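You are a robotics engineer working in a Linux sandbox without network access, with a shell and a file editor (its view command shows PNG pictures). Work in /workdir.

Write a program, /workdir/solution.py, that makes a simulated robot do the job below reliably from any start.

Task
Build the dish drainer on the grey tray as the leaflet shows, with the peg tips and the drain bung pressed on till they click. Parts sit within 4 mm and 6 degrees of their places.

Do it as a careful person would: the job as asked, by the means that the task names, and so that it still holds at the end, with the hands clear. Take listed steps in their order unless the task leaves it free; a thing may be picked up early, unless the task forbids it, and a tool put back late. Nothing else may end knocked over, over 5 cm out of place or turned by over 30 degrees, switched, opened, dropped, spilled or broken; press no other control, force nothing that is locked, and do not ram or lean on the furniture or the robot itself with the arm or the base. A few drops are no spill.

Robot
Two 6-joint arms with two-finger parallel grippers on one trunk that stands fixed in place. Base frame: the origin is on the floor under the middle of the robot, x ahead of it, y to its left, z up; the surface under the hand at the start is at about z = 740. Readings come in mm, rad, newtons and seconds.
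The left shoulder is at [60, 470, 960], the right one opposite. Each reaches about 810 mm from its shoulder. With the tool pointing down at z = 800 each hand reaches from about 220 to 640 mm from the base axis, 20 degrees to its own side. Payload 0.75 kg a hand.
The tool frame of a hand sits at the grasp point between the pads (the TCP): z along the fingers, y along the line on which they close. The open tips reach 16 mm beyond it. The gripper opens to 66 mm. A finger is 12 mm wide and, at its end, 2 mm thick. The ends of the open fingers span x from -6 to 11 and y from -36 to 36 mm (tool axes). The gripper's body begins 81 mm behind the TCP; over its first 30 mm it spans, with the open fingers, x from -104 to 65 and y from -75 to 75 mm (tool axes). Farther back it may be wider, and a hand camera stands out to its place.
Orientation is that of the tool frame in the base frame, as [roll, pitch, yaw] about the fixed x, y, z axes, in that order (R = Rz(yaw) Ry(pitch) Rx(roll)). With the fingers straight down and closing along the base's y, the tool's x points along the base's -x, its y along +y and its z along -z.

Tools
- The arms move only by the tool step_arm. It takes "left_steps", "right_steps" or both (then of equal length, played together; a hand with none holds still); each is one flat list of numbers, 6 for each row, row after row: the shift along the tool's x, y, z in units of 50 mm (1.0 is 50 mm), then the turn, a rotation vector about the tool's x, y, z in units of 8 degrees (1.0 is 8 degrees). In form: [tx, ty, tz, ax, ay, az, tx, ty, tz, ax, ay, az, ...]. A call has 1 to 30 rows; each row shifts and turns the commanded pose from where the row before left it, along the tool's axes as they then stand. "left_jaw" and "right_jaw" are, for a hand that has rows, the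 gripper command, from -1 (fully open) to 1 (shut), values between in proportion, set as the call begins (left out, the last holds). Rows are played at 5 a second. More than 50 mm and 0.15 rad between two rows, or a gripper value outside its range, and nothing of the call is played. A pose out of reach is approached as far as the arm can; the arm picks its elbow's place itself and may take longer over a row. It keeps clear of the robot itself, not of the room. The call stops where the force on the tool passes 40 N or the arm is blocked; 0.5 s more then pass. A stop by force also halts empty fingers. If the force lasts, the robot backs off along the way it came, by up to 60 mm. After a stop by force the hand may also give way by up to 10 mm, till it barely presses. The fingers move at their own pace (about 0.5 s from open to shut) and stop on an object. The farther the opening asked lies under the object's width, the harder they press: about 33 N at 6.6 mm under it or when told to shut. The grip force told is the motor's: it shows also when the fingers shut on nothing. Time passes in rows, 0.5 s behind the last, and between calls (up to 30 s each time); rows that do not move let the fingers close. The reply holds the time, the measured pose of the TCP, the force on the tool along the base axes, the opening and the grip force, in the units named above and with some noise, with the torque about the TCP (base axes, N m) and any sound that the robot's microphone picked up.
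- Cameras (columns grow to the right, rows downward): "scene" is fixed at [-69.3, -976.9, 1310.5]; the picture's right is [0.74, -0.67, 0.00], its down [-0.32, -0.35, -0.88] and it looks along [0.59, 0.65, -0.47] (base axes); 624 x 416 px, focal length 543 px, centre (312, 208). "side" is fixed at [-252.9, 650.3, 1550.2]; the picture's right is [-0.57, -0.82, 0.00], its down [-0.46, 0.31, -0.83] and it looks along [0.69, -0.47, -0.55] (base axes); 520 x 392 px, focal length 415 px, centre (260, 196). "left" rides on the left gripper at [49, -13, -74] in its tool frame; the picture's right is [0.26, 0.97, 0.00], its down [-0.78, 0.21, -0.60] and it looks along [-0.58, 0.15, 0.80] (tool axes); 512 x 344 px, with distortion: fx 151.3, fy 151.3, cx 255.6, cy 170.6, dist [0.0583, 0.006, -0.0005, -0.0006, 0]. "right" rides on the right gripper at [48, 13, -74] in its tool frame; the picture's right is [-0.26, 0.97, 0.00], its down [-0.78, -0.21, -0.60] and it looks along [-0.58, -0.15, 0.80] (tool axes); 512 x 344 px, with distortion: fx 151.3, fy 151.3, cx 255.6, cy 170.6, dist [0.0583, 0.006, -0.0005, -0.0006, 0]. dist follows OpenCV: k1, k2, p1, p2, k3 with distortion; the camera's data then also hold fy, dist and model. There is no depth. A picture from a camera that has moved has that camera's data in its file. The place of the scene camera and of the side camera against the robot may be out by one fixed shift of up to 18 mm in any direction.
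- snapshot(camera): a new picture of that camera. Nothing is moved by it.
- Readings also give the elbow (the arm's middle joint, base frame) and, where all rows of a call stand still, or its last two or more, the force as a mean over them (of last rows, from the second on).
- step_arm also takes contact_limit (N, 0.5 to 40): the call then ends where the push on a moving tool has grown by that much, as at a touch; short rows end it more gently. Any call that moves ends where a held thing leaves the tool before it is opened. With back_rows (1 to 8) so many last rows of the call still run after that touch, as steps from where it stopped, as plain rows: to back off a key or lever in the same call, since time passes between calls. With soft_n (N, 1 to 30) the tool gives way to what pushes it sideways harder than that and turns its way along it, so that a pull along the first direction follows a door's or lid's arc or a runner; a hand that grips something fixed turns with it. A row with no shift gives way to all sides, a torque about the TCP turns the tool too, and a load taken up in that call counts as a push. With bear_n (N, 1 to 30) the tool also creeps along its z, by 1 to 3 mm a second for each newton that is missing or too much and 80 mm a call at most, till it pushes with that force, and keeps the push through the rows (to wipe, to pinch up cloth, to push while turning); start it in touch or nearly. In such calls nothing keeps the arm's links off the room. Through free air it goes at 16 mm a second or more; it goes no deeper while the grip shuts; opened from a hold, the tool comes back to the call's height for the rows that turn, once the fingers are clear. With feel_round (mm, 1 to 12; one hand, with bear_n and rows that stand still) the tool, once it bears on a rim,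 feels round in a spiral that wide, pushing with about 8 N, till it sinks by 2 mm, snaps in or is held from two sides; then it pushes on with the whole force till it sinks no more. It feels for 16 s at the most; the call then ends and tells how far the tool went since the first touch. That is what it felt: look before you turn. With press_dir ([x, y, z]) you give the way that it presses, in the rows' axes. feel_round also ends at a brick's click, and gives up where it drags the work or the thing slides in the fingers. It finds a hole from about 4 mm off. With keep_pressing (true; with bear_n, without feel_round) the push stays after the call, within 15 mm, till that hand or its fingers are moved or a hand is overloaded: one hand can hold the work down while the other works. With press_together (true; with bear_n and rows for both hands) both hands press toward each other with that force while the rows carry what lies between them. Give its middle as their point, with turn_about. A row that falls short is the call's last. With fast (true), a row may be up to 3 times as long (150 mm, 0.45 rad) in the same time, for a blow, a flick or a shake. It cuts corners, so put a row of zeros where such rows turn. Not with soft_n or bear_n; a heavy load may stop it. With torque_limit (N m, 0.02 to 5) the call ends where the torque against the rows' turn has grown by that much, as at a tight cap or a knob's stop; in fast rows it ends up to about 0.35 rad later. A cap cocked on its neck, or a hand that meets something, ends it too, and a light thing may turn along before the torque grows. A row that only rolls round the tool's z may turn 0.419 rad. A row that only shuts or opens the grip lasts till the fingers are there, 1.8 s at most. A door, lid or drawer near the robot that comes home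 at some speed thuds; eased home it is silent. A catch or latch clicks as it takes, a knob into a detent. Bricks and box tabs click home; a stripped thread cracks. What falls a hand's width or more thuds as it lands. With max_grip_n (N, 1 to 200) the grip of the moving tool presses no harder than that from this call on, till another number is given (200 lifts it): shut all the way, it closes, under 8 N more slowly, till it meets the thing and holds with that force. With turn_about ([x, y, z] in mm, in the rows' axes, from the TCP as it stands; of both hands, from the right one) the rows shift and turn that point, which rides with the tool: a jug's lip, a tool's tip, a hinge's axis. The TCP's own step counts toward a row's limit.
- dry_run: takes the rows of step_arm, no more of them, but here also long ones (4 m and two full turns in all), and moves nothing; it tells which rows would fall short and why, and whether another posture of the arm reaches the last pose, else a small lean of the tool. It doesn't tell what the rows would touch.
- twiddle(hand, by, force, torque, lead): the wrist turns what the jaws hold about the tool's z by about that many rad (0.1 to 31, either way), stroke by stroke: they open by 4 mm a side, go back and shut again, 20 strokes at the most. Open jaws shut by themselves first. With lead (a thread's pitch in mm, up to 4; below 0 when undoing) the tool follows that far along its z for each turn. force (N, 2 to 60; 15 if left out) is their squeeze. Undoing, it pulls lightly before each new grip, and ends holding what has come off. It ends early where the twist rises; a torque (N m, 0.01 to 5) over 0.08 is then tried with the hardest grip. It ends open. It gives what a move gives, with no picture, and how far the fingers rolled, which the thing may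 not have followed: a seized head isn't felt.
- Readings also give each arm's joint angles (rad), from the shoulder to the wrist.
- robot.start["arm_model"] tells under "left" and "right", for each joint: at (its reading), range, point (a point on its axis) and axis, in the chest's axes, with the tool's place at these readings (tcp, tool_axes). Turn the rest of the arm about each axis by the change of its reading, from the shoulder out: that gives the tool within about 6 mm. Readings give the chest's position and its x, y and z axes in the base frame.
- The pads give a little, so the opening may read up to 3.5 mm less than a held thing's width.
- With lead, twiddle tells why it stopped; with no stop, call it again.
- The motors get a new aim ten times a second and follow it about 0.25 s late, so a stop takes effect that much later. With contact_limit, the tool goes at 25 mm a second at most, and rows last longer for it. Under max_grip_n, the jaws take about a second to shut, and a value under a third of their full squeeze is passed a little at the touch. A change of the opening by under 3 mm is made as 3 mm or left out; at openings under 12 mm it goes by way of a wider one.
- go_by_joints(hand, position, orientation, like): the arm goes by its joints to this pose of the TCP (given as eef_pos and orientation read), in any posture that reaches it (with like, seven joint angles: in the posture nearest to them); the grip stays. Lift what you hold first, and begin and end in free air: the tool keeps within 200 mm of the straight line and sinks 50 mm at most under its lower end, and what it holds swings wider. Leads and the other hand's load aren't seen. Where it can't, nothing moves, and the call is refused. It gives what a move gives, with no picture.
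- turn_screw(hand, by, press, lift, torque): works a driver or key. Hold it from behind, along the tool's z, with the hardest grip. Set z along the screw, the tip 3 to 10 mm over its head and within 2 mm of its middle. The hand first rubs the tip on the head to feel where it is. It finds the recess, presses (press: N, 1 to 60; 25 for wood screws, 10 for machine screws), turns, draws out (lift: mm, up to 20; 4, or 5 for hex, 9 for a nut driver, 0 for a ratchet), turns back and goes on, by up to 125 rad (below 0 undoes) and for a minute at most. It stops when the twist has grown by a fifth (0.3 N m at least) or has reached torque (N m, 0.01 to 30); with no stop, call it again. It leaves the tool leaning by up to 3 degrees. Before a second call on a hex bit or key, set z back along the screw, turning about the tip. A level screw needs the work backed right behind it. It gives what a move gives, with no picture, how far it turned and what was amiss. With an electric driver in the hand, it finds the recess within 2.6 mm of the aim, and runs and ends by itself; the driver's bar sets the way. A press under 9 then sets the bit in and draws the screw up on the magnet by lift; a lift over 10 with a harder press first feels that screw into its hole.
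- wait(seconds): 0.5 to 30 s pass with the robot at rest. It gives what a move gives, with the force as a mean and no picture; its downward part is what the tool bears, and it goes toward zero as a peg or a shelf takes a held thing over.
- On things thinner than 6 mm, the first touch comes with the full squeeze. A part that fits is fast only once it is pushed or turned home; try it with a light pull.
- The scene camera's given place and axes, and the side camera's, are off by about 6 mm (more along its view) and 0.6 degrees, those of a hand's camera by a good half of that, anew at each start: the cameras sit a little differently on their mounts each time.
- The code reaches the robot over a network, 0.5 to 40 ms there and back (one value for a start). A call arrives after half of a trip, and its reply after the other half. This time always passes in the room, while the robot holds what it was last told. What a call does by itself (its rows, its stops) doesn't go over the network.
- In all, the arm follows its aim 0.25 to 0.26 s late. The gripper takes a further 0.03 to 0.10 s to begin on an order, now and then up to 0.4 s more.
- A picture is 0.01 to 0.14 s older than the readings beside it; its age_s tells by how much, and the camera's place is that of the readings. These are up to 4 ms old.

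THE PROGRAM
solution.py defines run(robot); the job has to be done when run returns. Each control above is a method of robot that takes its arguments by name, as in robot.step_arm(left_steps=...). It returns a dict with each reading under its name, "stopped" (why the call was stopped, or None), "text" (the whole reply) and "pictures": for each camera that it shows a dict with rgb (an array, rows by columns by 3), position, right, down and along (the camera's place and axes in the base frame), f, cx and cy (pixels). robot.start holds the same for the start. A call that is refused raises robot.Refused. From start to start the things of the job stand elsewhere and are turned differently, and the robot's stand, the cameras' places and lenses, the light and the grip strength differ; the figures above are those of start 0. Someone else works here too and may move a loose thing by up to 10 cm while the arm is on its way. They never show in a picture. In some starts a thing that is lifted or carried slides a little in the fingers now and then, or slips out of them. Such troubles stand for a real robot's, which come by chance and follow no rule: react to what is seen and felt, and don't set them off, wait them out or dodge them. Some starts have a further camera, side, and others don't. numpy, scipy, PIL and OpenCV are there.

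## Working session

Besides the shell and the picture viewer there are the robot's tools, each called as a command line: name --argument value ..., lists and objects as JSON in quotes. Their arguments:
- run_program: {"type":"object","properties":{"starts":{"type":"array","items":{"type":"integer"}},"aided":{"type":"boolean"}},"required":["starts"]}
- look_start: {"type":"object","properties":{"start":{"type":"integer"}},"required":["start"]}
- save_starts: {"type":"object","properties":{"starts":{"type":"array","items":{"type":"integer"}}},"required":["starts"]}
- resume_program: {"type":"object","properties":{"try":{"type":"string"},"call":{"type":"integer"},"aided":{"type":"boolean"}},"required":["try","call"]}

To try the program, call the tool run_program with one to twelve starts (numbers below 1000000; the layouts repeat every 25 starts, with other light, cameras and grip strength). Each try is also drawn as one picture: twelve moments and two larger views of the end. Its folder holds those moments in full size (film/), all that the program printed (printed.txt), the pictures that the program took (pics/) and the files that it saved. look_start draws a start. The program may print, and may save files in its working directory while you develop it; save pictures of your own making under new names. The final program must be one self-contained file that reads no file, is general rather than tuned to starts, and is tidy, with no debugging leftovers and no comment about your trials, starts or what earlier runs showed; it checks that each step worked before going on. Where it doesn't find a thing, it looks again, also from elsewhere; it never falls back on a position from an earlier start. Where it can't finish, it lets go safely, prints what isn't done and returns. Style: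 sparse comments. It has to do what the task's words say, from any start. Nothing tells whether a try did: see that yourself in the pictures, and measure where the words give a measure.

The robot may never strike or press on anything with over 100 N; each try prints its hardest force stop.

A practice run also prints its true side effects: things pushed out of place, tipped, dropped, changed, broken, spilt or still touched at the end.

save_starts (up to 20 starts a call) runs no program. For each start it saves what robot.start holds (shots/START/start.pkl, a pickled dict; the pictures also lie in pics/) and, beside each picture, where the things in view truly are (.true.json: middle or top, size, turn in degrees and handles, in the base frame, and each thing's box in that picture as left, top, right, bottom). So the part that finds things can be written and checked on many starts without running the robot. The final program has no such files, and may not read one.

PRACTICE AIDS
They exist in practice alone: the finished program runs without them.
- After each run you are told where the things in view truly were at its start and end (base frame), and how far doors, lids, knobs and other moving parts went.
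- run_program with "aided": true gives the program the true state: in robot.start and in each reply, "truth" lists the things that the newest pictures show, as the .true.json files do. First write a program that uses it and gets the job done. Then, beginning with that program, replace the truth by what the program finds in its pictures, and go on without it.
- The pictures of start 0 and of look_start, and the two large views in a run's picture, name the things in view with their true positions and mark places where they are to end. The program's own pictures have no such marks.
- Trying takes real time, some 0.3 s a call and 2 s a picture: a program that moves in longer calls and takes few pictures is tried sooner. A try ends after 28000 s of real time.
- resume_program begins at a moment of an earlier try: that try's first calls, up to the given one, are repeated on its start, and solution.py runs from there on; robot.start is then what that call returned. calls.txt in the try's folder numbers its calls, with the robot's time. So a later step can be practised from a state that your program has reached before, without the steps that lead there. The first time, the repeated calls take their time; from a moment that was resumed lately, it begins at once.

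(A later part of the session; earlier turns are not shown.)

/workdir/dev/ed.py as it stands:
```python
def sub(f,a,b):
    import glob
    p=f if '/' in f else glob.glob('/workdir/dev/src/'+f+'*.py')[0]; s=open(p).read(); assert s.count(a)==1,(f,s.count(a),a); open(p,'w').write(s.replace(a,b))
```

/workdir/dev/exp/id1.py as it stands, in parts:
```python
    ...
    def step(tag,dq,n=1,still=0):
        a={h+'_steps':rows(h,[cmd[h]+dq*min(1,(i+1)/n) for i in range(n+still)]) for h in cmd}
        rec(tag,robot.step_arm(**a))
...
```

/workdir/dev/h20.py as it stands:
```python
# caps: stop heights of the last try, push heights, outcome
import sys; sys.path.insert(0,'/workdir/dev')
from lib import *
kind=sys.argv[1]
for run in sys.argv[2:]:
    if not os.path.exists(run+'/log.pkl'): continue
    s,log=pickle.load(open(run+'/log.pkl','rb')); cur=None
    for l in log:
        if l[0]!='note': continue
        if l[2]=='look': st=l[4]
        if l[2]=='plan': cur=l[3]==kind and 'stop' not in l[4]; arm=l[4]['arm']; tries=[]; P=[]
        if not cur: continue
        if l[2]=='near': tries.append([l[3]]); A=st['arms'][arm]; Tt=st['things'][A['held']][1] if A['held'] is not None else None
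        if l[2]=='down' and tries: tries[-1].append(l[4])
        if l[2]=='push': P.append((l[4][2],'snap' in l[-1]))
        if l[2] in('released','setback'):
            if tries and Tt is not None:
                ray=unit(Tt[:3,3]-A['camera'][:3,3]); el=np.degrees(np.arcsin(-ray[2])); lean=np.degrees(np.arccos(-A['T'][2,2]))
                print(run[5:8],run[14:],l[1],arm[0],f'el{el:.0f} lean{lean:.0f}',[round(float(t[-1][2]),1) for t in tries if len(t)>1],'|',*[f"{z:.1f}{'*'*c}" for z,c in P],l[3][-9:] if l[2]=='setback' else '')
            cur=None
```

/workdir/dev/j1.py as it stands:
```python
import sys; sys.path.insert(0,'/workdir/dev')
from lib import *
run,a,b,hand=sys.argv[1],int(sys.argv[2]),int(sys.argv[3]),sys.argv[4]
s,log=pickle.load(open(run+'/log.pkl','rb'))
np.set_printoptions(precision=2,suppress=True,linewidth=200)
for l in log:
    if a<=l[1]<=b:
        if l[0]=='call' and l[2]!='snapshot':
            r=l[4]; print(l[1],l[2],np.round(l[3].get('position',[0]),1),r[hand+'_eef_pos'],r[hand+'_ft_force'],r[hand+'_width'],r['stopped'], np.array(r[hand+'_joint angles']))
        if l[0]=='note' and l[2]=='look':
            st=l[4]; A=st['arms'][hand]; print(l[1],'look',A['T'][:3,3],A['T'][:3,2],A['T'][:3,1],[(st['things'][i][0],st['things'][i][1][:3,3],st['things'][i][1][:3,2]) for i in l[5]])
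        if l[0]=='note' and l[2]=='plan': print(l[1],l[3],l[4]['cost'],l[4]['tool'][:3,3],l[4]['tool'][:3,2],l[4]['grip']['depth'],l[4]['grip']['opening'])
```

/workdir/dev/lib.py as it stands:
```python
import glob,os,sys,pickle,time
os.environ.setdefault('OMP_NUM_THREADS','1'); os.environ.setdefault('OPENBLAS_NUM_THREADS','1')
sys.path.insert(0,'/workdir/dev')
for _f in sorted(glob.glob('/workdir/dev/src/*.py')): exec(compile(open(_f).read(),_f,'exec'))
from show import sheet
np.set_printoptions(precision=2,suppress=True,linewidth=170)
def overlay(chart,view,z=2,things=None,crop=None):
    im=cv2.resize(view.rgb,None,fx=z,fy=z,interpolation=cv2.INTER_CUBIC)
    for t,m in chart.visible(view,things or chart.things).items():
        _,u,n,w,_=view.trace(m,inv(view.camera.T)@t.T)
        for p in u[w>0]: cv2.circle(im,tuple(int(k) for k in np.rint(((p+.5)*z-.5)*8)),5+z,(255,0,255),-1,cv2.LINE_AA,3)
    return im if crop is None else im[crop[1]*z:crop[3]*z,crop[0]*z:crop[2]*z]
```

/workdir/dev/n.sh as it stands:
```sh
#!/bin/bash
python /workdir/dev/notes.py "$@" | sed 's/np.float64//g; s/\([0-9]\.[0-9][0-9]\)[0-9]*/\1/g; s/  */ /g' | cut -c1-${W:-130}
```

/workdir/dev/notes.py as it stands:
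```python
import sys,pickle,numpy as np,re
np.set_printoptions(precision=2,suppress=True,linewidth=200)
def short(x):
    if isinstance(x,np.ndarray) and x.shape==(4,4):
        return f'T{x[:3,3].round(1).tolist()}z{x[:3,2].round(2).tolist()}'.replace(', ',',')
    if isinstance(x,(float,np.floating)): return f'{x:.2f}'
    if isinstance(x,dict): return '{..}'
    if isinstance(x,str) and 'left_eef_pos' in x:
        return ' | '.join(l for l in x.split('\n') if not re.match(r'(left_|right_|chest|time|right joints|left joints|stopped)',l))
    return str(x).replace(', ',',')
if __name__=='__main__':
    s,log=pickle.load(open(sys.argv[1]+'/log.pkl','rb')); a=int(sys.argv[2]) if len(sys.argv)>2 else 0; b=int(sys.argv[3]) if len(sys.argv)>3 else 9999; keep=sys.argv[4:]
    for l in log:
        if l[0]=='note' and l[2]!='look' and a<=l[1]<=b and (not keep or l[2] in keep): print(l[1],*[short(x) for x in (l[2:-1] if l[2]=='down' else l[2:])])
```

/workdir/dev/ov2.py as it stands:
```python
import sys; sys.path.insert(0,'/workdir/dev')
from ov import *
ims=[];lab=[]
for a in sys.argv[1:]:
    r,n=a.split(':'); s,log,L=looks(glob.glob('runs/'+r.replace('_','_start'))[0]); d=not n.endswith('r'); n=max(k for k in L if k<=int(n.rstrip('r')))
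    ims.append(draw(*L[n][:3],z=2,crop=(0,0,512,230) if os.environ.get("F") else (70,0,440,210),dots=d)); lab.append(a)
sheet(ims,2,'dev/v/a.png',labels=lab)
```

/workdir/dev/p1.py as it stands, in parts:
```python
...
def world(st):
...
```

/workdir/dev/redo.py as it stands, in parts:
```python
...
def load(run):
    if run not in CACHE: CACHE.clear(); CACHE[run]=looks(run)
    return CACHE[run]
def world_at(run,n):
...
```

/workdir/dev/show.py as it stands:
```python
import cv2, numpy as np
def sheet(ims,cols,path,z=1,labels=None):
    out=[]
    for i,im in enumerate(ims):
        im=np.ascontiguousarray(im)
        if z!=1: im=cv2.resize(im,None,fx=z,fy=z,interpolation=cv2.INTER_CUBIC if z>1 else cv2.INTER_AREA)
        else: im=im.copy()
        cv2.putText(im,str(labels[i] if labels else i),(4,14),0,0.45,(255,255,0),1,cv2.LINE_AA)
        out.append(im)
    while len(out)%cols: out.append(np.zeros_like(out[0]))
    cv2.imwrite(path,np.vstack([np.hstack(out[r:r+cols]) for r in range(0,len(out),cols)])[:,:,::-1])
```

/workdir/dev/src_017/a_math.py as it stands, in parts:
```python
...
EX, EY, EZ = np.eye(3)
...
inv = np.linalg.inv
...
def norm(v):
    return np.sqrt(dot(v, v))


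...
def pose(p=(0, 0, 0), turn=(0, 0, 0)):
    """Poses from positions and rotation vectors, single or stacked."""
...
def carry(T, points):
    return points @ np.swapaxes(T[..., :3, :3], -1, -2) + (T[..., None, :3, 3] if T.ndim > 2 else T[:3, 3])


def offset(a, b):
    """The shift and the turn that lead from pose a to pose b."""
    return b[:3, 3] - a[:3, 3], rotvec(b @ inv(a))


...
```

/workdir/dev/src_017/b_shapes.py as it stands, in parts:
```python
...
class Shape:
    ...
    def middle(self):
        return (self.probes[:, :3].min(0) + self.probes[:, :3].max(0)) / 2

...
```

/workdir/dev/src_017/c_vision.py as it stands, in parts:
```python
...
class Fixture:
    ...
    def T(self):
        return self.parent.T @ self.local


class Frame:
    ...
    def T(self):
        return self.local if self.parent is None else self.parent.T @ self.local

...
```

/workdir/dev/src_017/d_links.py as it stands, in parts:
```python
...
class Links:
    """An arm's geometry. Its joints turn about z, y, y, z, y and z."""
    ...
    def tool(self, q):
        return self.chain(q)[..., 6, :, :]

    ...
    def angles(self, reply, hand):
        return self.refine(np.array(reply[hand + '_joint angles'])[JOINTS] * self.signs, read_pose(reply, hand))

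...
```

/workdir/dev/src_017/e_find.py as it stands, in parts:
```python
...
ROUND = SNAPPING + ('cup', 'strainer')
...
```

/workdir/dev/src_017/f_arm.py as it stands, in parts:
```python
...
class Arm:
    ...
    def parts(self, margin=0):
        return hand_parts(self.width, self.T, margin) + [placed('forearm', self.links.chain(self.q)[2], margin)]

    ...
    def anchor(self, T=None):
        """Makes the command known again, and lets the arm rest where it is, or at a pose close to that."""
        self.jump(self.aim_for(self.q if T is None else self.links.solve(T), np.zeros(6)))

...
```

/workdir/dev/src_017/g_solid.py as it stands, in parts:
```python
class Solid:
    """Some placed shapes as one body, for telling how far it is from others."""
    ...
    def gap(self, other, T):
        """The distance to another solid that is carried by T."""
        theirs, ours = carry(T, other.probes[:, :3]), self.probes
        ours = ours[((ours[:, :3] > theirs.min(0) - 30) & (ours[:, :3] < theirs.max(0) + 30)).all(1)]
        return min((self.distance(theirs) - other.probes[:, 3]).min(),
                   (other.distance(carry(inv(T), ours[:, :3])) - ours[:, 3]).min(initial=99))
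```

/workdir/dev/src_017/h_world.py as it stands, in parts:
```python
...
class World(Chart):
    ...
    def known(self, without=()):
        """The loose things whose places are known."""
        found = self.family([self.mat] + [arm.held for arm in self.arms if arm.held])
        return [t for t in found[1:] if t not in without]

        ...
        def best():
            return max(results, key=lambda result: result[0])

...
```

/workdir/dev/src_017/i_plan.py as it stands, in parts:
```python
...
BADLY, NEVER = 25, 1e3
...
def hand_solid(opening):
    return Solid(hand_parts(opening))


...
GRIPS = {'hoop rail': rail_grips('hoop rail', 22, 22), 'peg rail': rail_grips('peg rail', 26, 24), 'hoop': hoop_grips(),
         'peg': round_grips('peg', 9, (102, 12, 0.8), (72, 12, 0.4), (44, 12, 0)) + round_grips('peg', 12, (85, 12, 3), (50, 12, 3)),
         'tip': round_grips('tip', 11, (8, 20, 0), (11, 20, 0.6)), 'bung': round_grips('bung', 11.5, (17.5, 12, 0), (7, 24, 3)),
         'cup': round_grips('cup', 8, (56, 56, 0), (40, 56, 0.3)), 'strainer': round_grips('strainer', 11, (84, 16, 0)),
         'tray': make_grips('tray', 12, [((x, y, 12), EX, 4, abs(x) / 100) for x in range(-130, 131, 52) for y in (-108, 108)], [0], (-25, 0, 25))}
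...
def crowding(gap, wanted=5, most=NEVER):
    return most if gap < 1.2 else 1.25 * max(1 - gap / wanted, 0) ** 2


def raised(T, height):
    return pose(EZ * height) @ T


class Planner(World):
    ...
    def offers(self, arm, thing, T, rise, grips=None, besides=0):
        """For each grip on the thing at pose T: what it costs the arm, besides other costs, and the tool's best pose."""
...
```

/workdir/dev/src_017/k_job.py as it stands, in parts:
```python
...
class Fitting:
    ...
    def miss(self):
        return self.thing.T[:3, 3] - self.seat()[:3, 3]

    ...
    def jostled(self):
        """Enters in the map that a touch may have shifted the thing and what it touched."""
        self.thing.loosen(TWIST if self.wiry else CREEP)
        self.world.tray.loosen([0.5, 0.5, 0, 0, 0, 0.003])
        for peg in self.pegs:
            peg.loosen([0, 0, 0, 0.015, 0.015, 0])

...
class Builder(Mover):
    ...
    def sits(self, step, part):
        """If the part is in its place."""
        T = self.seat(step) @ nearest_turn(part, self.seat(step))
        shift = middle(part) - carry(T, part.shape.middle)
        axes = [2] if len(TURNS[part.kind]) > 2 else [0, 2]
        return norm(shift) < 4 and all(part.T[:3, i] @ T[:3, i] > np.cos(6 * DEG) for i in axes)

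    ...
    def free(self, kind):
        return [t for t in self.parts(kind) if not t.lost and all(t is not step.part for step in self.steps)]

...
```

```bash
cd /workdir && cat > dev/x1.py <<'EOF'
from ed import sub
sub('i_', """        costs, best = np.full(len(grips), NEVER), tools[:, 0].copy()
""", """        costs, best = np.full(len(grips), NEVER), tools[:, 0].copy()
        light = Solid(t for t in self.known([thing]) if t.parent is self.mat and t.kind in ROUND and norm(middle(t) - T[:3, 3]) < 120)
""")
sub('i_', """                if cost < costs[i]:
                    costs[i], best[i] = cost, tool
""", """                if cost < costs[i] and len(light.probes):
                    ways = ((grip.opening, 20), (grip.opening, 0), (grip.width, 0))
                    cost += 7 * crowding(min(light.gap(hand_solid(opening), tool @ pose(-EZ * back)) for opening, back in ways), 10, 1.25)
                if cost < costs[i]:
                    costs[i], best[i] = cost, tool
""")
sub('k_', """        if norm(offset(arm.T, thing.T @ relative)[0]) > 1.5:
""", """        if norm(offset(arm.T, thing.T @ relative)[0]) > 1.5 and norm(arm.force) < 20:
""")
sub('k_', """        world, arm, T, drift = self.world, self.arm, self.tool(0), np.zeros(3)
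""", """        world, arm, T, drift, heights = self.world, self.arm, self.tool(0), np.zeros(3), []
""")
sub('k_', """            if world.clicks > self.clicks or not -4 < self.miss()[2] < 7.5:
                break
        arm.anchor(raised(T, self.miss()[2]))
        self.jostled()
        if world.clicks == self.clicks and force > 6:
""", """            heights.append(self.miss()[2])
            on_rim = heights[0] > 7.5 or force == 14 and heights[-1] > max(heights[0] - 0.7, 5)
            if world.clicks > self.clicks or on_rim or heights[-1] < -4 or arm.force[2] > 33:
                break
        arm.anchor(raised(T, self.miss()[2]))
        self.jostled()
        if world.clicks == self.clicks and not on_rim:
""")
sub('k_', """                self.missing -= set(self.parts(step.kind))
""", """                self.missing -= set(self.parts(step.kind))
                step.tries += not free
""")
sub('i_', "(0, 22, 38)", "(0, 20, 34)")
EOF
python dev/x1.py && cat > dev/j2.py <<'EOF'
import sys; sys.path.insert(0,'/workdir/dev')
from redo import *
import time
np.set_printoptions(precision=1,suppress=True,linewidth=200)
w=world_at('runs/017_start193',520)
tips=w.parts('tip')
for t in tips:
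    print('tip',t.T[:3,3],t.T[:3,2],carry(inv(w.mat.T),middle(t)))
    others=Solid([u for u in tips if u is not t])
    for arm in w.arms:
        t0=time.time(); c,tools=w.offers(arm,t,t.T,30)
        for i in np.argsort(c)[:4]:
            g=GRIPS['tip'][i]
            if c[i]<NEVER: print('  ',arm.hand,round(c[i],1),g.opening,tools[i][:3,2],tools[i][:3,1],round(others.gap(hand_solid(g.opening),tools[i]),1),round(time.time()-t0,1))
for l in w.log:
    if l[0]=='note' and l[2]=='plan' and l[1]==521: p=l[4]; print(p['cost'],p['arm'],p['tool'][:3,3],p['tool'][:3,2],p['tool'][:3,1],p['grip']['opening'],list(p))
EOF
python dev/j2.py; python dev/h20.py tip runs/016_* runs/017_* | cut -c1-120 | awk '{print}' | head -80
```

```text
tip [363.4 118.9 752.7] [-0. -0.  1.] [-197.1   70.6    8.6]
   left 0.2 33.0 [ 0.  0. -1.] [1.  0.3 0. ] 35.3 0.7
   left 0.5 33.0 [-0.2 -0.1 -1. ] [-0.5  0.9  0. ] 57.0 0.7
   left 0.6 33.0 [ 0.  0. -1.] [0.7 0.7 0. ] 32.8 0.7
   left 0.6 33.0 [-0.1 -0.2 -1. ] [ 1.  -0.3  0. ] 41.6 0.7
   right 2.3 33.0 [ 0.3  0.4 -0.9] [-0.9  0.5 -0. ] 25.4 0.2
   right 2.3 33.0 [ 0.3  0.4 -0.9] [-0.9  0.5 -0. ] 25.5 0.2
   right 2.6 33.0 [ 0.   0.7 -0.7] [-1. -0. -0.] 21.7 0.2
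   right 2.7 33.0 [ 0.   0.7 -0.7] [-1. -0. -0.] 21.4 0.2
tip [297.5  86.9 742.7] [0. 0. 1.] [-263.    38.7   -1.2]
   left 2.5 33.0 [-0. -0. -1.] [ 0.3  1.  -0. ] 5.9 1.3
   left 2.6 33.0 [-0. -0. -1.] [ 0.3  1.  -0. ] 5.6 1.3
   left 2.7 33.0 [-0.3  0.1 -1. ] [ 0.3  1.  -0. ] 5.9 1.3
   left 3.0 33.0 [-0.3  0.1 -1. ] [-0.3 -1.   0. ] 5.9 1.3
   right 13.8 33.0 [ 0.2  0.1 -1. ] [-0.3  1.  -0. ] 1.2 0.3
tip [280.   97.2 753.1] [-0.4  0.9 -0. ] [-283.6   56.4    1.2]
   left 3.9 33.0 [-0.1 -0.3 -0.9] [-0.9 -0.4  0.2] 8.3 0.6
   left 4.3 33.0 [-0.1 -0.3 -0.9] [-0.9 -0.4  0.2] 11.3 0.6
   left 4.7 33.0 [-0.1  0.2 -1. ] [0.9 0.4 0. ] 6.3 0.6
   left 5.0 33.0 [ 0.  0. -1.] [0.9 0.4 0. ] 9.6 0.6
   right 7.1 33.0 [-0.2  0.5 -0.9] [-0.9 -0.4 -0. ] 4.6 0.3
   right 8.6 33.0 [-0.1  0.2 -1. ] [-0.9 -0.4 -0. ] 5.1 0.3
   right 9.1 33.0 [-0.1  0.2 -1. ] [0.9 0.4 0. ] 6.3 0.3
   right 9.2 33.0 [-0.2  0.5 -0.9] [0.9 0.4 0. ] 3.0 0.3
6.016354308825752 right [294.8  86.2 764.4] [ 0.2  0.1 -1. ] [-0.3  1.  -0. ] 33.0 ['cost', 'arm', 'grip', 'tool']
016 154 643 r el48 lean16 [8.3] | 3.8 2.1 -2.3* 
016 154 684 r el50 lean14 [7.3] | 4.1 1.9 -2.4* 
016 154 749 r el76 lean16 [6.9] | 4.5 2.7 -1.8* 
016 156 732 r el49 lean15 [8.6] | 6.1 4.5 0.2* 
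016 156 776 l el74 lean45 [9.2] | 4.5 3.0 -1.5* 
016 156 816 l el74 lean44 [9.5] | 5.8 4.0 -0.7* 
016 160 880 r el76 lean17 [4.0] | 1.7 -0.7 -4.0* 
016 160 920 r el62 lean1 [7.1] | 4.3 2.8 -1.7* 
016 160 958 r el63 lean2 [4.8] | 4.0 3.1 -1.4* 
016 167 582 r el74 lean15 [11.8, 8.6] | 3.9 2.4 -1.4* 
016 167 648 r el59 lean62 [9.5] | 5.8 4.1 -0.2* 
016 167 686 r el62 lean1 [9.4] | 6.2 4.2 -0.2* 
016 171 738 r el83 lean30 [7.5] | 4.4 3.0 -2.0* 
016 171 846 r el75 lean16 [9.3] | 5.7 1.3* 
016 171 916 r el84 lean30 [8.7] | 4.9 2.9 -1.4* 
016 173 850 r el64 lean1 [9.4, 5.3] | 7.5 4.5 1.9 -0.6* 
016 173 892 r el50 lean16 [7.6] | 4.8 3.5 -1.1* 
016 173 932 r el48 lean17 [5.2] | 4.3 3.3 -0.9* 
016 174 737 r el71 lean13 [6.6] | 3.2 -1.9* 
016 174 773 r el60 lean0 [9.0] | 4.3 2.2 -2.2* 
016 174 808 r el81 lean28 [9.2] | 6.0 4.1 -0.7* 
017 176 801 r el45 lean17 [8.9] | 5.0 2.8 -1.6* 
017 176 870 r el82 lean30 [11.6, 11.8, 12.2, 12.3, 9.2] | 5.8 3.7 -0.6* 
017 176 907 l el75 lean44 [9.5] | 5.5 3.9 -0.5* 
017 178 615 r el77 lean16 [9.4] | 5.7 3.8 -1.0* 
017 178 656 r el66 lean2 [4.1] | 3.7 -1.7* 
017 178 697 r el50 lean15 [9.2] | 6.3 4.2 -0.2* 
017 182 661 r el49 lean16 [5.7] | 4.8 3.3 -1.1* 
017 182 698 r el48 lean15 [9.5] | 6.1 4.5 -0.2* 
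017 182 736 r el64 lean1 [8.3] | 4.2 2.1 -2.1* 
017 183 632 r el82 lean34 [9.5] | 6.1 4.1 -0.1* 
017 183 671 r el75 lean43 [8.9] | 5.2 3.2 -1.5* 
017 183 740 r el49 lean16 [9.0] | 4.9 3.2 -1.6* 
017 185 611 r el51 lean12 [8.3] | 4.7 2.7 -1.8* 
017 185 694 r el48 lean15 [9.5] | 6.0 4.0 -0.7* 
017 185 735 r el63 lean2 [7.3] | 4.2 3.0 -2.0* 
017 186 772 r el50 lean14 [7.5] | 4.7 3.0 -1.5* 
017 186 811 r el73 lean46 [9.3] | 5.9 3.9 -1.1* 
017 186 877 r el49 lean16 [4.8] | 4.1 -0.8* 
017 188 770 r el48 lean17 [6.0] | 4.5 -0.1* 
017 188 832 r el60 lean2 [8.6] | 5.0 2.6 -1.7* 
017 188 870 l el84 lean30 [9.6] | 5.1 3.4 -0.7* 
017 193 559 r el46 lean18 [5.3] | 4.3 3.9 -0.4* 
017 193 659 r el81 lean30 [4.9] | 4.0 0.2* 
017 194 674 l el83 lean31 [7.4] | 4.6 3.5 -1.1* 
017 194 714 l el74 lean16 [7.0] | 4.6 2.4 -1.7* 
017 194 750 l el75 lean18 [9.5] | 5.4 2.4 -0.5* 
017 196 715 r el84 lean28 [9.9, 10.4, 11.6, 9.7] | 5.3 4.1 -0.2* 
017 196 779 r el84 lean30 [9.0] | 5.7 3.8 -0.9* 
017 196 873 r el85 lean29 [12.9, 13.0, 12.6, 9.2] | 5.5 2.4 -0.2* 
017 198 647 r el61 lean2 [9.2] | 6.4 3.7 -1.5* 
017 198 688 r el75 lean15 [5.1] | 4.3 3.2 -1.6* 
017 198 731 r el82 lean33 [4.6] | 3.8 3.0 -1.6* 
017 199 620 r el76 lean16 [9.6] | 5.6 3.8 -0.5* 
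017 199 658 r el63 lean0 [9.1] | 5.4 2.8 -1.2* 
017 199 698 r el84 lean29 [6.2] | 5.1 4.5 -0.0* 
```

```bash
cd /workdir && cat > dev/x1.py <<'EOF'
from ed import sub
sub('k_', """        free = [arm.held for arm in self.arms if arm.held] or sorted(self.free(step.kind), key=lambda t: (
            not self.sits(step, t), self.failures[t] > 3, t.parent is self.holder, self.failures[t], t.T[1, 3]))
""", """        free = [arm.held for arm in self.arms if arm.held] or sorted(self.free(step.kind), key=lambda t: (
            not self.sits(step, t), self.failures[t] > 3, t.parent is self.holder, self.failures[t], not may_roll(t), t.T[1, 3]))
""")
sub('h_', """def spine(kind):""", """def may_roll(thing):
    return thing.kind in ROUND and abs(thing.T[2, 2]) < 0.5


def spine(kind):""")
EOF
python dev/x1.py; for r in runs/017_*; do echo $r; W=100 bash dev/n.sh $r 0 3000 setback error; done; W=150 bash dev/n.sh runs/017_start182 575 665 plan setback find side near down;  python dev/j1.py runs/017_start182 590 614 right | cut -c1-150
```

```text
runs/017_start176
968 setback the bung did not click
993 setback the grip missed the bung
1070 setback the bung did not click
1172 setback the bung is held badly
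runs/017_start178
722 setback the bung is not where it was
runs/017_start182
612 setback the tip slipped out
runs/017_start183
769 setback the bung is not where it was
runs/017_start185
636 setback the peg is not where it was
776 setback the bung did not click
runs/017_start186
runs/017_start188
runs/017_start193
659 setback no tip can be brought there
725 setback no tip can be brought there
790 setback the tip is not where it was
804 setback the tip is not where it was
869 setback no tip can be brought there
888 setback the tip is not where it was
908 setback no tip can be brought there
924 setback no tip can be brought there
992 setback no tip can be brought there
runs/017_start194
811 setback the bung did not click
runs/017_start196
257 setback the hoop slipped out
280 setback the grip missed the hoop
runs/017_start198
runs/017_start199
586 near [-1.63 -1.63] [-1.37 -1.65 27.7 ] 0.92
587 down 23.50 [-2.15 -1.34 23.46] [ 1.8 -1.3 6. ]
588 down 22.00 [-1.25 -0.37 23.16] [ 2.6 -0.3 6.7]
589 down 20.50 [-1. 0.04 22.97] [ 1. -1.1 7.2]
592 down 15.00 [ 0.29 2.31 16.81] [2.5 1.7 2.8]
593 down 10.00 [ 0.04 2.37 11.62] [1.1 1.3 3.5]
594 down 4.00 [0.06 2.07 5.71] [1.7 1.3 3.4]
595 down -0.50 [0.19 2.05 0.72] [2.1 1.4 2.9]
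599 plan tip {..}
612 setback the tip slipped out
620 find tip 23 0.91 T[438.3,-70.6,750.5]z[-0.0,-0.0,1.0] 3
624 find tip 23 0.95 T[438.2,-70.7,750.7]z[-0.02,0.0,1.0] 2
624 plan tip {..}
639 side 3.89 [300 12 230 275 65] 2.50
650 near [0. 0.] [-0.18 0.31 13.66] 0.86
651 down 9.00 [0.12 0.37 9.86] [1.4 0.7 4.7]
652 down 6.00 [0.65 0.89 8.8 ] [-1. -1.5 5.5]
653 down 2.50 [0.94 0.77 7.49] [-1.9 -1.8 5.7]
654 down -0.50 [1.87 1.66 5.73] [1.2 0.5 7.9]
661 plan tip {..}
590 step_arm [0] [552.6, -337.1, 850.9] [-2.7, -1.4, 2.8] 10.2 None [ 0.05  0.63  0.    1.46  0.65  1.07 -1.61]
591 step_arm [0] [538.3, -343.0, 846.3] [9.8, 1.1, -0.9] 10.2 None [-0.01  0.58  0.    1.63  0.89  0.99 -1.92]
592 go_by_joints [ 538.9 -344.9  844. ] [538.4, -343.4, 844.4] [2.5, 1.7, 2.8] 10.2 None [-0.01  0.59  0.    1.64  0.89  0.99 -1.92]
593 go_by_joints [ 538.8 -344.8  839.1] [537.9, -343.2, 839.3] [1.1, 1.3, 3.5] 10.2 None [-0.01  0.6   0.    1.64  0.9   0.98 -1.94]
594 go_by_joints [ 538.7 -344.7  833.2] [538.1, -343.3, 833.5] [1.7, 1.3, 3.4] 10.2 None [-0.01  0.61  0.    1.64  0.9   0.98 -1.95]
595 go_by_joints [ 538.6 -344.6  828.8] [538.3, -343.2, 828.6] [2.1, 1.4, 2.9] 10.2 None [-0.01  0.62  0.    1.64  0.91  0.97 -1.96]
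596 look [ 549.8  -349.57  834.55] [ 0.18  0.67 -0.72] [-0.96  0.27  0.  ] [('tray', array([ 473.4 , -258.77,  751.56]), array([-0.,  0.,  1.])), ('pe
597 step_arm [0] [537.2, -343.9, 826.2] [-2.6, 0.8, 1.4] 25.3 None [-0.01  0.62  0.    1.64  0.91  0.97 -1.96]
598 step_arm [0] [527.9, -374.2, 858.2] [6.2, 0.0, -3.0] 25.3 None [-0.07  0.54  0.    1.67  0.85  1.05 -1.93]
599 look [ 538.96 -380.01  864.86] [ 0.17  0.67 -0.73] [-0.96  0.26  0.01] [('tray', array([ 473.44, -258.82,  751.56]), array([-0.,  0.,  1.]))]
599 tip 4.323717482754879 [432.8  -70.12 772.39] [ 0.2  -0.17 -0.96] 11 33.0
600 step_arm [0] [425.2, -66.9, 872.5] [0.8, 1.2, 2.6] 33.3 None [ 0.95  0.8   0.    1.   -0.34  1.41 -1.36]
601 look [425.94 -65.2  871.38] [ 0.2  -0.17 -0.96] [-0.71 -0.7  -0.02] []
602 step_arm [0] [423.2, -65.4, 817.9] [0.5, 0.4, 2.9] 33.3 None [ 0.96  0.86  0.    1.06 -0.35  1.28 -1.32]
603 look [424.26 -64.12 817.14] [ 0.2  -0.17 -0.96] [-0.71 -0.7  -0.02] [('tip', array([435.12, -72.01, 750.82]), array([-0.02, -0.02,  1.  ]))]
604 step_arm [0] [429.0, -71.1, 783.7] [0.5, 1.8, 2.1] 33.3 None [ 0.94  0.91  0.    1.09 -0.35  1.2  -1.31]
605 look [430.18 -69.9  782.76] [ 0.2  -0.17 -0.97] [-0.71 -0.7  -0.03] [('tip', array([435.12, -71.92, 750.87]), array([-0.02, -0.02,  1.  ]))]
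606 go_by_joints [435.5 -60.9 815.4] [430.4, -69.5, 786.9] [-1.1, -1.4, -2.5] 33.3 None [ 0.94  0.91  0.    1.08 -0.35  1.21 -1.31]
607 go_by_joints [434.1 -73.9 775.6] [432.4, -70.5, 781.4] [-4.4, -2.9, 14.0] 32.6 None [ 0.94  0.91  0.    1.09 -0.36  1.18 -1.31]
608 go_by_joints [436.6 -60.9 812.1] [431.7, -70.2, 784.0] [-0.4, -2.1, -2.7] 33.3 None [ 0.94  0.91  0.    1.08 -0.35  1.2  -1.31]
609 go_by_joints [433.7 -76.5 768.9] [433.1, -70.5, 781.4] [-3.2, 0.8, 15.7] 32.6 None [ 0.94  0.92  0.    1.09 -0.36  1.19 -1.31]
610 go_by_joints [436.2 -68.  790.6] [433.1, -70.5, 781.1] [-2.6, -2.6, 5.3] 33.0 None [ 0.94  0.92  0.    1.09 -0.36  1.19 -1.31]
611 step_arm [0] [433.1, -70.2, 781.3] [-1.6, -2.3, 0.5] 14.4 None [ 0.94  0.92  0.    1.08 -0.36  1.19 -1.31]
612 step_arm [0] [434.1, -69.8, 798.5] [0.3, 0.6, -0.1] 0.0 stopped in row 4 (right hand): the held thing left the tool; the commanded pose is now the
613 go_by_joints [ 291.5  460.6 1064.4] [434.1, -69.8, 798.5] [0.5, 0.4, 0.2] 0.0 None [ 0.94  0.89  0.    1.08 -0.36  1.21 -1.32]
614 go_by_joints [438.  -65.1 815.8] [434.0, -69.8, 798.5] [2.8, 2.1, 0.1] 0.0 None [ 0.94  0.89  0.    1.08 -0.36  1.21 -1.32]
```

```bash
cd /workdir && python dev/ov2.py 017_182:603 017_182:605 017_182:605r 017_182:630 017_185:636 017_185:636r
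```

```text
(no output)
```

View /workdir/dev/v/a.png

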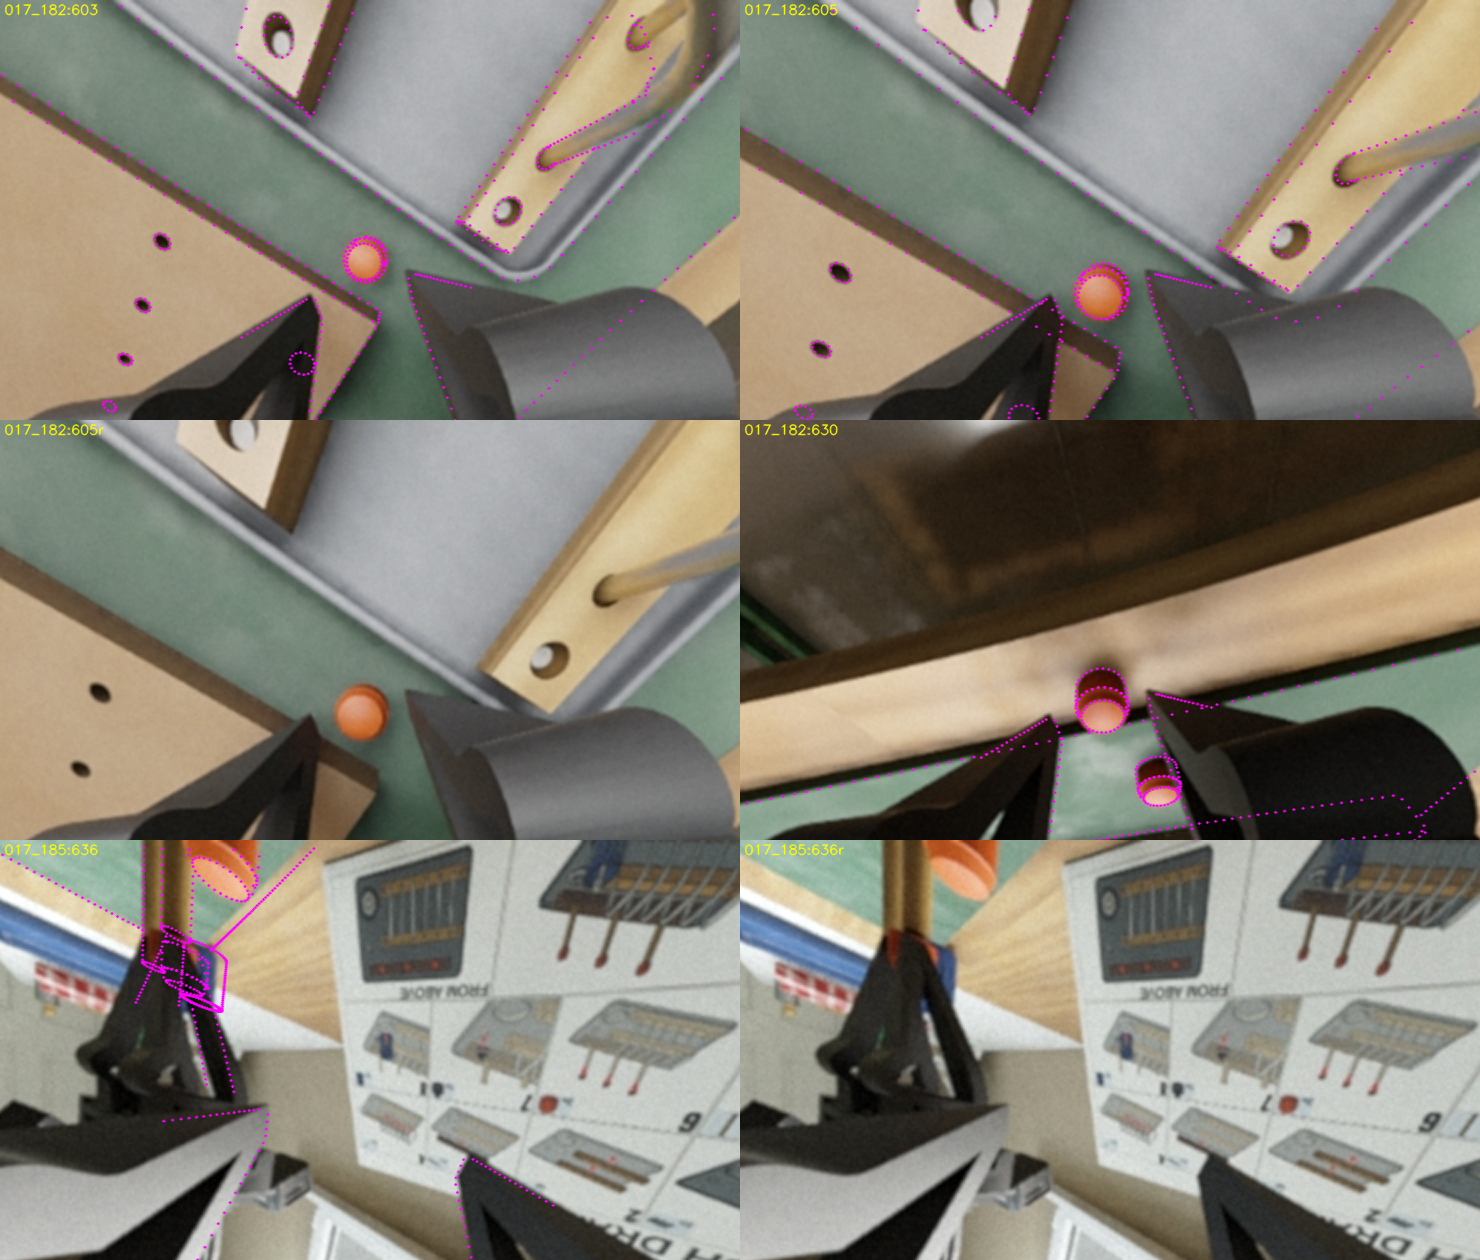

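```bash
cd /workdir && cat > dev/j3.py <<'EOF'
# residual of the hand at closing, by the plan's relative pose
import sys; sys.path.insert(0,'/workdir/dev')
from lib import *
np.set_printoptions(precision=1,suppress=True,linewidth=200)
allr=[]
for run in sys.argv[1:]:
    if not os.path.exists(run+'/log.pkl'): continue
    s,log=pickle.load(open(run+'/log.pkl','rb')); P=None; calls=[]; st=None
    for l in log:
        if l[0]=='note' and l[2]=='look': st=l[4]; last=l; calls=[]
        if l[0]=='note' and l[2]=='plan' and l[3]!='tray':
            p=l[4]; P=None
            if st['arms'][p['arm']]['held'] is None:
                c=[(norm(T[:3,3]-(p['tool']@inv(p['grip']['T']))[:3,3]),i) for i,(k,T,_,_) in enumerate(st['things']) if k==l[3]]
                i=min(c)[1]; P=(p,i,inv(st['things'][i][1])@p['tool'],l[3])
        if l[0]=='call' and l[2]=='go_by_joints': calls.append(l)
        if l[0]=='call' and P and l[3].get(P[0]['arm']+'_jaw')==1 and len(calls) in (3,5):
            h=P[0]['arm']; A=st['arms'][h]; K=Links(s,h); T=K.tool(K.angles(calls[-2][4],h)+A['bias']); goal=st['things'][P[1]][1]@P[2]
            r=(inv(goal)@T)[:3,3]; f=calls[-2][4][h+'_ft_force']; allr.append(norm(r))
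            if norm(r)>2.2: print(run[5:],l[1],P[3],len(calls),r,f,l[4][h+'_width'])
            P=None
print(len(allr),np.percentile(allr,[50,90,99]))
EOF
python dev/j3.py runs/015_* runs/016_* runs/017_*
```

```text
015_start131 140 hoop rail 3 [-41.8 -62.2 -11.3] [2.1, 0.9, 2.6] 21.1
015_start143 821 bung 3 [ 4.5 -1.3 -2.5] [2.4, 0.2, 2.3] 18.5
015_start145 650 tip 5 [ 2.1 -0.   3.8] [-4.7, -8.1, 5.5] 17.0
016_start153 149 hoop rail 3 [ 55.   -0.1 -11.1] [-4.1, -1.8, 2.1] 21.4
016_start153 200 peg rail 5 [-10.4   0.8 -29.4] [-5.2, 0.6, 2.5] 25.4
016_start153 423 hoop 3 [ 1.5  2.9 -1.1] [-5.6, -4.6, 2.5] 3.7
016_start153 504 hoop 5 [-1.4 -3.2  0.5] [-7.5, -5.8, 1.4] 3.7
016_start153 528 hoop 3 [ 1.6  3.5 -0.9] [-7.7, -6.4, 2.3] 3.8
016_start156 789 tip 5 [ 0.8 -0.1 -2.9] [-1.6, -5.0, 13.1] 16.9
016_start174 72 hoop rail 5 [ 1.6 -2.  -3.8] [-4.4, -5.9, 32.4] 21.7
017_start176 1015 bung 3 [-0.7  1.2  3.5] [0.6, -0.1, 2.3] 8.8
017_start182 611 tip 5 [ 1.2 -3.1 -8. ] [-3.2, 0.8, 15.7] 14.4
017_start183 789 bung 3 [ -1.4 -11.1  12.6] [1.6, -1.1, 1.5] 18.9
017_start196 279 hoop 3 [29.3 17.3 -8.2] [-3.8, -4.7, 1.4] 0.0
017_start196 299 hoop 3 [ 10.9 -87.9   5.4] [-5.3, -2.2, 2.9] 4.5
017_start199 70 hoop rail 5 [ 1.3 -2.  -5.6] [-4.4, -0.9, 11.6] 21.3
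584 [ 0.8  1.3 10.1]
```

```bash
cd /workdir && cat dev/src/a_math.py dev/src/d_links.py; sed -n 36,200p dev/src/e_find.py; cat dev/build.py
```

```text
"""Builds the dish drainer: rails, hoops, pegs, tips, bung, cup and strainer, in the leaflet's order.

The hand cameras are matched against models of the parts. One filter keeps the poses of all things
and the errors of both arms, so every grasp and fit is aimed by what the last picture showed.
Lengths are in mm and angles in rad.
"""
import collections
import contextlib
import copy
import functools
import itertools
from types import SimpleNamespace

import cv2
import numpy as np
from scipy.spatial import ConvexHull
from scipy.spatial.transform import Rotation

EX, EY, EZ = np.eye(3)
DEG = np.pi / 180
TABLE_Z, MAT_Z = 740.0, 750.0
inv = np.linalg.inv


def dot(a, b):
    return np.einsum('...i,...i->...', a, b)


def norm(v):
    return np.sqrt(dot(v, v))


def unit(v):
    return v / np.maximum(norm(v), 1e-9)[..., None]


def cross(a, b):
    return a[..., [1, 2, 0]] * b[..., [2, 0, 1]] - a[..., [2, 0, 1]] * b[..., [1, 2, 0]]


def pose(p=(0, 0, 0), turn=(0, 0, 0)):
    """Poses from positions and rotation vectors, single or stacked."""
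    p, turn = np.asarray(p, float), np.array(turn, float)
    T = np.zeros(max(p.shape[:-1], turn.shape[:-1]) + (4, 4))
    T[..., :3, :3] = cv2.Rodrigues(turn)[0] if turn.ndim == 1 else Rotation.from_rotvec(turn).as_matrix()
    T[..., :3, 3] = p
    T[..., 3, 3] = 1
    return T


def from_axes(p, *axes):
    T = pose(p)
    u, _, v = np.linalg.svd(np.column_stack(axes))
    T[:3, :3] = u @ v
    return T


def spin(turn, about=(0, 0, 0)):
    T = pose(about, turn)
    T[..., :3, 3] -= T[..., :3, :3] @ about
    return T


def rotvec(T):
    return Rotation.from_matrix(T[..., :3, :3]).as_rotvec()


def carry(T, points):
    return points @ np.swapaxes(T[..., :3, :3], -1, -2) + (T[..., None, :3, 3] if T.ndim > 2 else T[:3, 3])


def offset(a, b):
    """The shift and the turn that lead from pose a to pose b."""
    return b[:3, 3] - a[:3, 3], rotvec(b @ inv(a))


def blend(a, b, share):
    shift, turn = offset(a, b)
    return pose(shift * share) @ spin(turn * share, a[:3, 3]) @ a


def screw(axes, through):
    """Twists (velocity at the origin, then spin) of unit turns about the axes, as columns."""
    return np.vstack([cross(through, axes).T, axes.T])
JOINTS = [0, 1, 3, 4, 5, 6]


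def about(axis, angle):
    """Stacked turns about the y axis (1) or the z axis (2)."""
    T = np.zeros(np.shape(angle) + (4, 4)) + np.eye(4)
    i, j = (axis + 1) % 3, (axis + 2) % 3
    T[..., i, i] = T[..., j, j] = np.cos(angle)
    T[..., j, i] = np.sin(angle)
    T[..., i, j] = -T[..., j, i]
    return T


def read_pose(reply, hand):
    return pose(reply[hand + '_eef_pos'], Rotation.from_euler('xyz', reply[hand + '_orientation']).as_rotvec())


class Links:
    """An arm's geometry. Its joints turn about z, y, y, z, y and z."""

    def __init__(self, start, hand):
        model = start['arm_model'][hand]
        at, axes, limits, points = (np.array(model[key])[JOINTS] for key in ('at', 'axis', 'range', 'point'))
        shoulder, elbow, wrist = points[[1, 2, 4]]
        self.signs = np.sign([axes[0, 2], 1, 1, axes[3] @ (wrist - elbow), 1, axes[5] @ (model['tcp'] - wrist)])
        low, high = np.sort(limits * self.signs[:, None]).T
        self.low, self.high = np.maximum(low, [-9, -9, -9, -1.9, 0.12, -9]), np.minimum(high, [9, 9, 2.7, 1.9, 9, 9])
        self.shoulder = shoulder + np.round(start['chest position'], -1)
        self.upper = (elbow - shoulder) @ (about(2, at[0] * self.signs[0]) @ about(1, at[1]))[:3, :3] * [1, 0, 1]
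        self.fore, self.palm = norm(wrist - elbow), norm(model['tcp'] - wrist)
        self.steps = pose([self.shoulder, 0 * EZ, self.upper, EZ * self.fore, 0 * EZ, 0 * EZ])

    def chain(self, q):
        """The frames of the six joints and of the tool."""
        frames = [np.eye(4)]
        for i, axis in enumerate((2, 1, 1, 2, 1, 2)):
            frames.append(frames[-1] @ self.steps[i] @ about(axis, q[..., i]))
        return np.stack(frames[1:] + [frames[-1] @ pose(EZ * self.palm)], -3)

    def tool(self, q):
        return self.chain(q)[..., 6, :, :]

    def twists(self, q):
        frames = self.chain(q)
        return screw(frames[range(6), :3, (2, 1, 1, 2, 1, 2)], frames[:6, :3, 3])

    def jacobian(self, q):
        """Speed of the TCP and spin of the tool for each joint."""
        result = self.twists(q)
        result[:3] += np.cross(result[3:].T, self.tool(q)[:3, 3]).T
        return result

    def solve(self, T):
        """Joint angles for tool poses, with the elbow up; the elbow is straight where the arm falls short."""
        way = T[..., :3, 3] - T[..., :3, 2] * self.palm - self.shoulder
        length, kink = norm(self.upper), np.arctan2(self.upper[0], self.upper[2])
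        bend = np.arccos(np.clip((dot(way, way) - length ** 2 - self.fore ** 2) / (2 * length * self.fore), -1, 1))
        waist = np.arctan2(way[..., 1], way[..., 0])
        lift = np.arctan2(norm(way[..., :2]), way[..., 2]) - kink
        lift = lift - np.arctan2(self.fore * np.sin(bend), length + self.fore * np.cos(bend))
        R = about(1, -lift - bend - kink) @ about(2, -waist) @ T
        return np.stack([waist, lift, bend + kink, np.arctan2(R[..., 1, 2], R[..., 0, 2]),
                         np.arccos(np.clip(R[..., 2, 2], -1, 1)), np.arctan2(R[..., 2, 1], -R[..., 2, 0])], -1)

    def refine(self, q, T):
        """Coarse joint readings, refined by the finer reading of the pose."""
        weight = np.array([10] * 3 + [1500] * 3)
        rows = np.vstack([self.jacobian(q) * weight[:, None], np.eye(6) * 400])
        return q + np.linalg.lstsq(rows, np.r_[np.r_[offset(self.tool(q), T)] * weight, np.zeros(6)], rcond=None)[0]

    def angles(self, reply, hand):
        return self.refine(np.array(reply[hand + '_joint angles'])[JOINTS] * self.signs, read_pose(reply, hand))

    def weight_torques(self, q):
        """Roughly what the links' weight does at each joint, in N m."""
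        frames = self.chain(q)
        points, axes = frames[:, :3, 3], frames[range(6), :3, (2, 1, 1, 2, 1, 2)]
        middles = np.array([points[1] + points[2], points[2] + points[4], 1.2 * points[4] + 0.8 * points[6]]) / 2
        borne = (np.arange(6)[:, None] < [2, 4, 6]) * [0.8, 1.0, 1.0] * 9.81e-3
        return (borne * np.cross(middles - points[:6, None], axes[:, None])[..., 2]).sum(1)

class Mosaic:
    """The edges of some frozen views, laid on level planes, in which things are sought."""

    def __init__(self, views, low, high, cell=2.5):
        self.views, self.cell, self.layers, self.guesses = views, cell, {}, {}
        self.grid = np.moveaxis(np.mgrid[low[0]:high[0]:cell, low[1]:high[1]:cell], 0, -1).astype(np.float32)

    def layer(self, z):
        """At each cell: the edges' mean doubled direction, their mean change of colour, and if it was seen."""
        if z not in self.layers:
            points = np.dstack([self.grid, np.full(self.grid.shape[:2], z, np.float32)])
            total, weights = np.zeros(points.shape[:2] + (14,), np.float32), np.zeros(points.shape[:2], np.float32)
            for view in self.views:
                seen = carry(inv(view.camera.T).astype(np.float32), points)
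                pixels = view.project(seen).astype(np.float32)
                weight = cv2.remap(view.clear, pixels, None, cv2.INTER_NEAREST) * (seen[..., 2] > 20)
                if not weight.any():
                    continue
                weight = weight / (dot(seen, seen) / (view.focal[0] * (view.camera.T[2, 3] - z)) + 1) ** 3
                flat = cv2.remap(np.log(smoothed(view) + 40) @ CHROMA.astype(np.float32), pixels, None, cv2.INTER_LINEAR)
                flat = cv2.GaussianBlur(flat, (0, 0), 0.6)
                gx, gy = (cv2.Sobel(flat, cv2.CV_32F, i, 1 - i, scale=1 / 8) for i in (0, 1))
                xx, yy = dot(gx, gx)[..., None], dot(gy, gy)[..., None]
                faint, bold = (1 / np.sqrt(xx + yy + floor ** 2) for floor in (0.03, 0.2))
                total += np.dstack([(xx - yy) * faint ** 2, 2 * dot(gx, gy)[..., None] * faint ** 2,
                                    gx * faint, gy * faint, gx * bold, gy * bold]) * weight[..., None]
                weights += weight
            self.layers[z] = np.moveaxis(total * 127 / (weights[..., None] + 1e-9), -1, 0).round().astype(np.int8, order='C'), weights > 0
        return self.layers[z]

    def response(self, z, bearing, tint):
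        """From 0 to 255 at each cell: how much it is like an edge with that outward bearing and tint."""
        fields, seen = self.layer(z)

        def mixed(first, weights):
            return sum(field * np.float32(weight / 127) for field, weight in zip(fields[first:], weights))

        strength = np.maximum(mixed(0, [np.cos(2 * bearing), np.sin(2 * bearing)]), 0)
        agrees = mixed(8 if tint == RED else 2, -np.outer([np.cos(bearing), np.sin(bearing)], unit(TINTS[tint] @ CHROMA)).ravel())
        strength = agrees if tint == RED else strength * (0.8 if tint == ANY else np.clip(0.55 + 1.5 * agrees, 0.1, 1))
        return np.where(seen, np.uint8(strength.clip(0, 1) * 255), np.uint8(UNSEEN))

    def seek(self, kind, rest, span, floor, count, allowed=1):
        """The likeliest poses of a thing that lies so on a surface at that height, with their scores."""
        points, bearings, tints = from_above(kind, rest, 120 if kind in ('tray', 'bench') else 56)
        radius = norm(points[:, :2]).max()
        pad, (rows, columns) = int(radius / self.cell) + 2, self.grid.shape[:2]
        heights = np.round((points[:, 2] + floor) / 4) * 4
        best, best_yaw, maps = np.zeros((rows, columns), np.float32), np.zeros((rows, columns), np.float32), {}
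        for yaw in np.linspace(-span / 2, span / 2, int(span * radius / self.cell / 1.3) + 1, endpoint=False):
            cells = np.round(carry(pose(turn=EZ * yaw), points)[:, :2] / self.cell).astype(int) + pad
            total = np.zeros((rows, columns), np.uint16)
            for (i, j), z, sector, tint in zip(cells, heights, np.round((bearings + yaw) / FULL * 24) % 24, tints):
                if (z, sector, tint) not in maps:
                    maps[z, sector, tint] = np.pad(self.response(z, sector * FULL / 24, tint), pad, constant_values=UNSEEN)
                total += maps[z, sector, tint][i:i + rows, j:j + columns]
            best_yaw[total > best] = yaw
            np.maximum(best, total, out=best)
        best *= allowed / np.float32(255 * len(points))
        found = []
        for _ in range(count):
            i, j = np.unravel_index(best.argmax(), best.shape)
            found.append((best[i, j], pose((*self.grid[i, j], floor), EZ * best_yaw[i, j]) @ rest))
            near = (self.grid - self.grid[i, j]) @ about(2, best_yaw[i, j])[:2, :2]
            best[(np.abs(near) < np.maximum(np.abs(points[:, :2]).max(0) * 0.6, 12)).all(-1)] = 0
        return found
import glob,sys
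parts=[open(f).read().strip('\n') for f in sorted(glob.glob('/workdir/dev/src/*.py'))]
extra=[open(f).read().strip('\n') for f in sys.argv[1:]]
open('/workdir/solution.py','w').write('\n\n\n'.join(parts+extra)+'\n')
```

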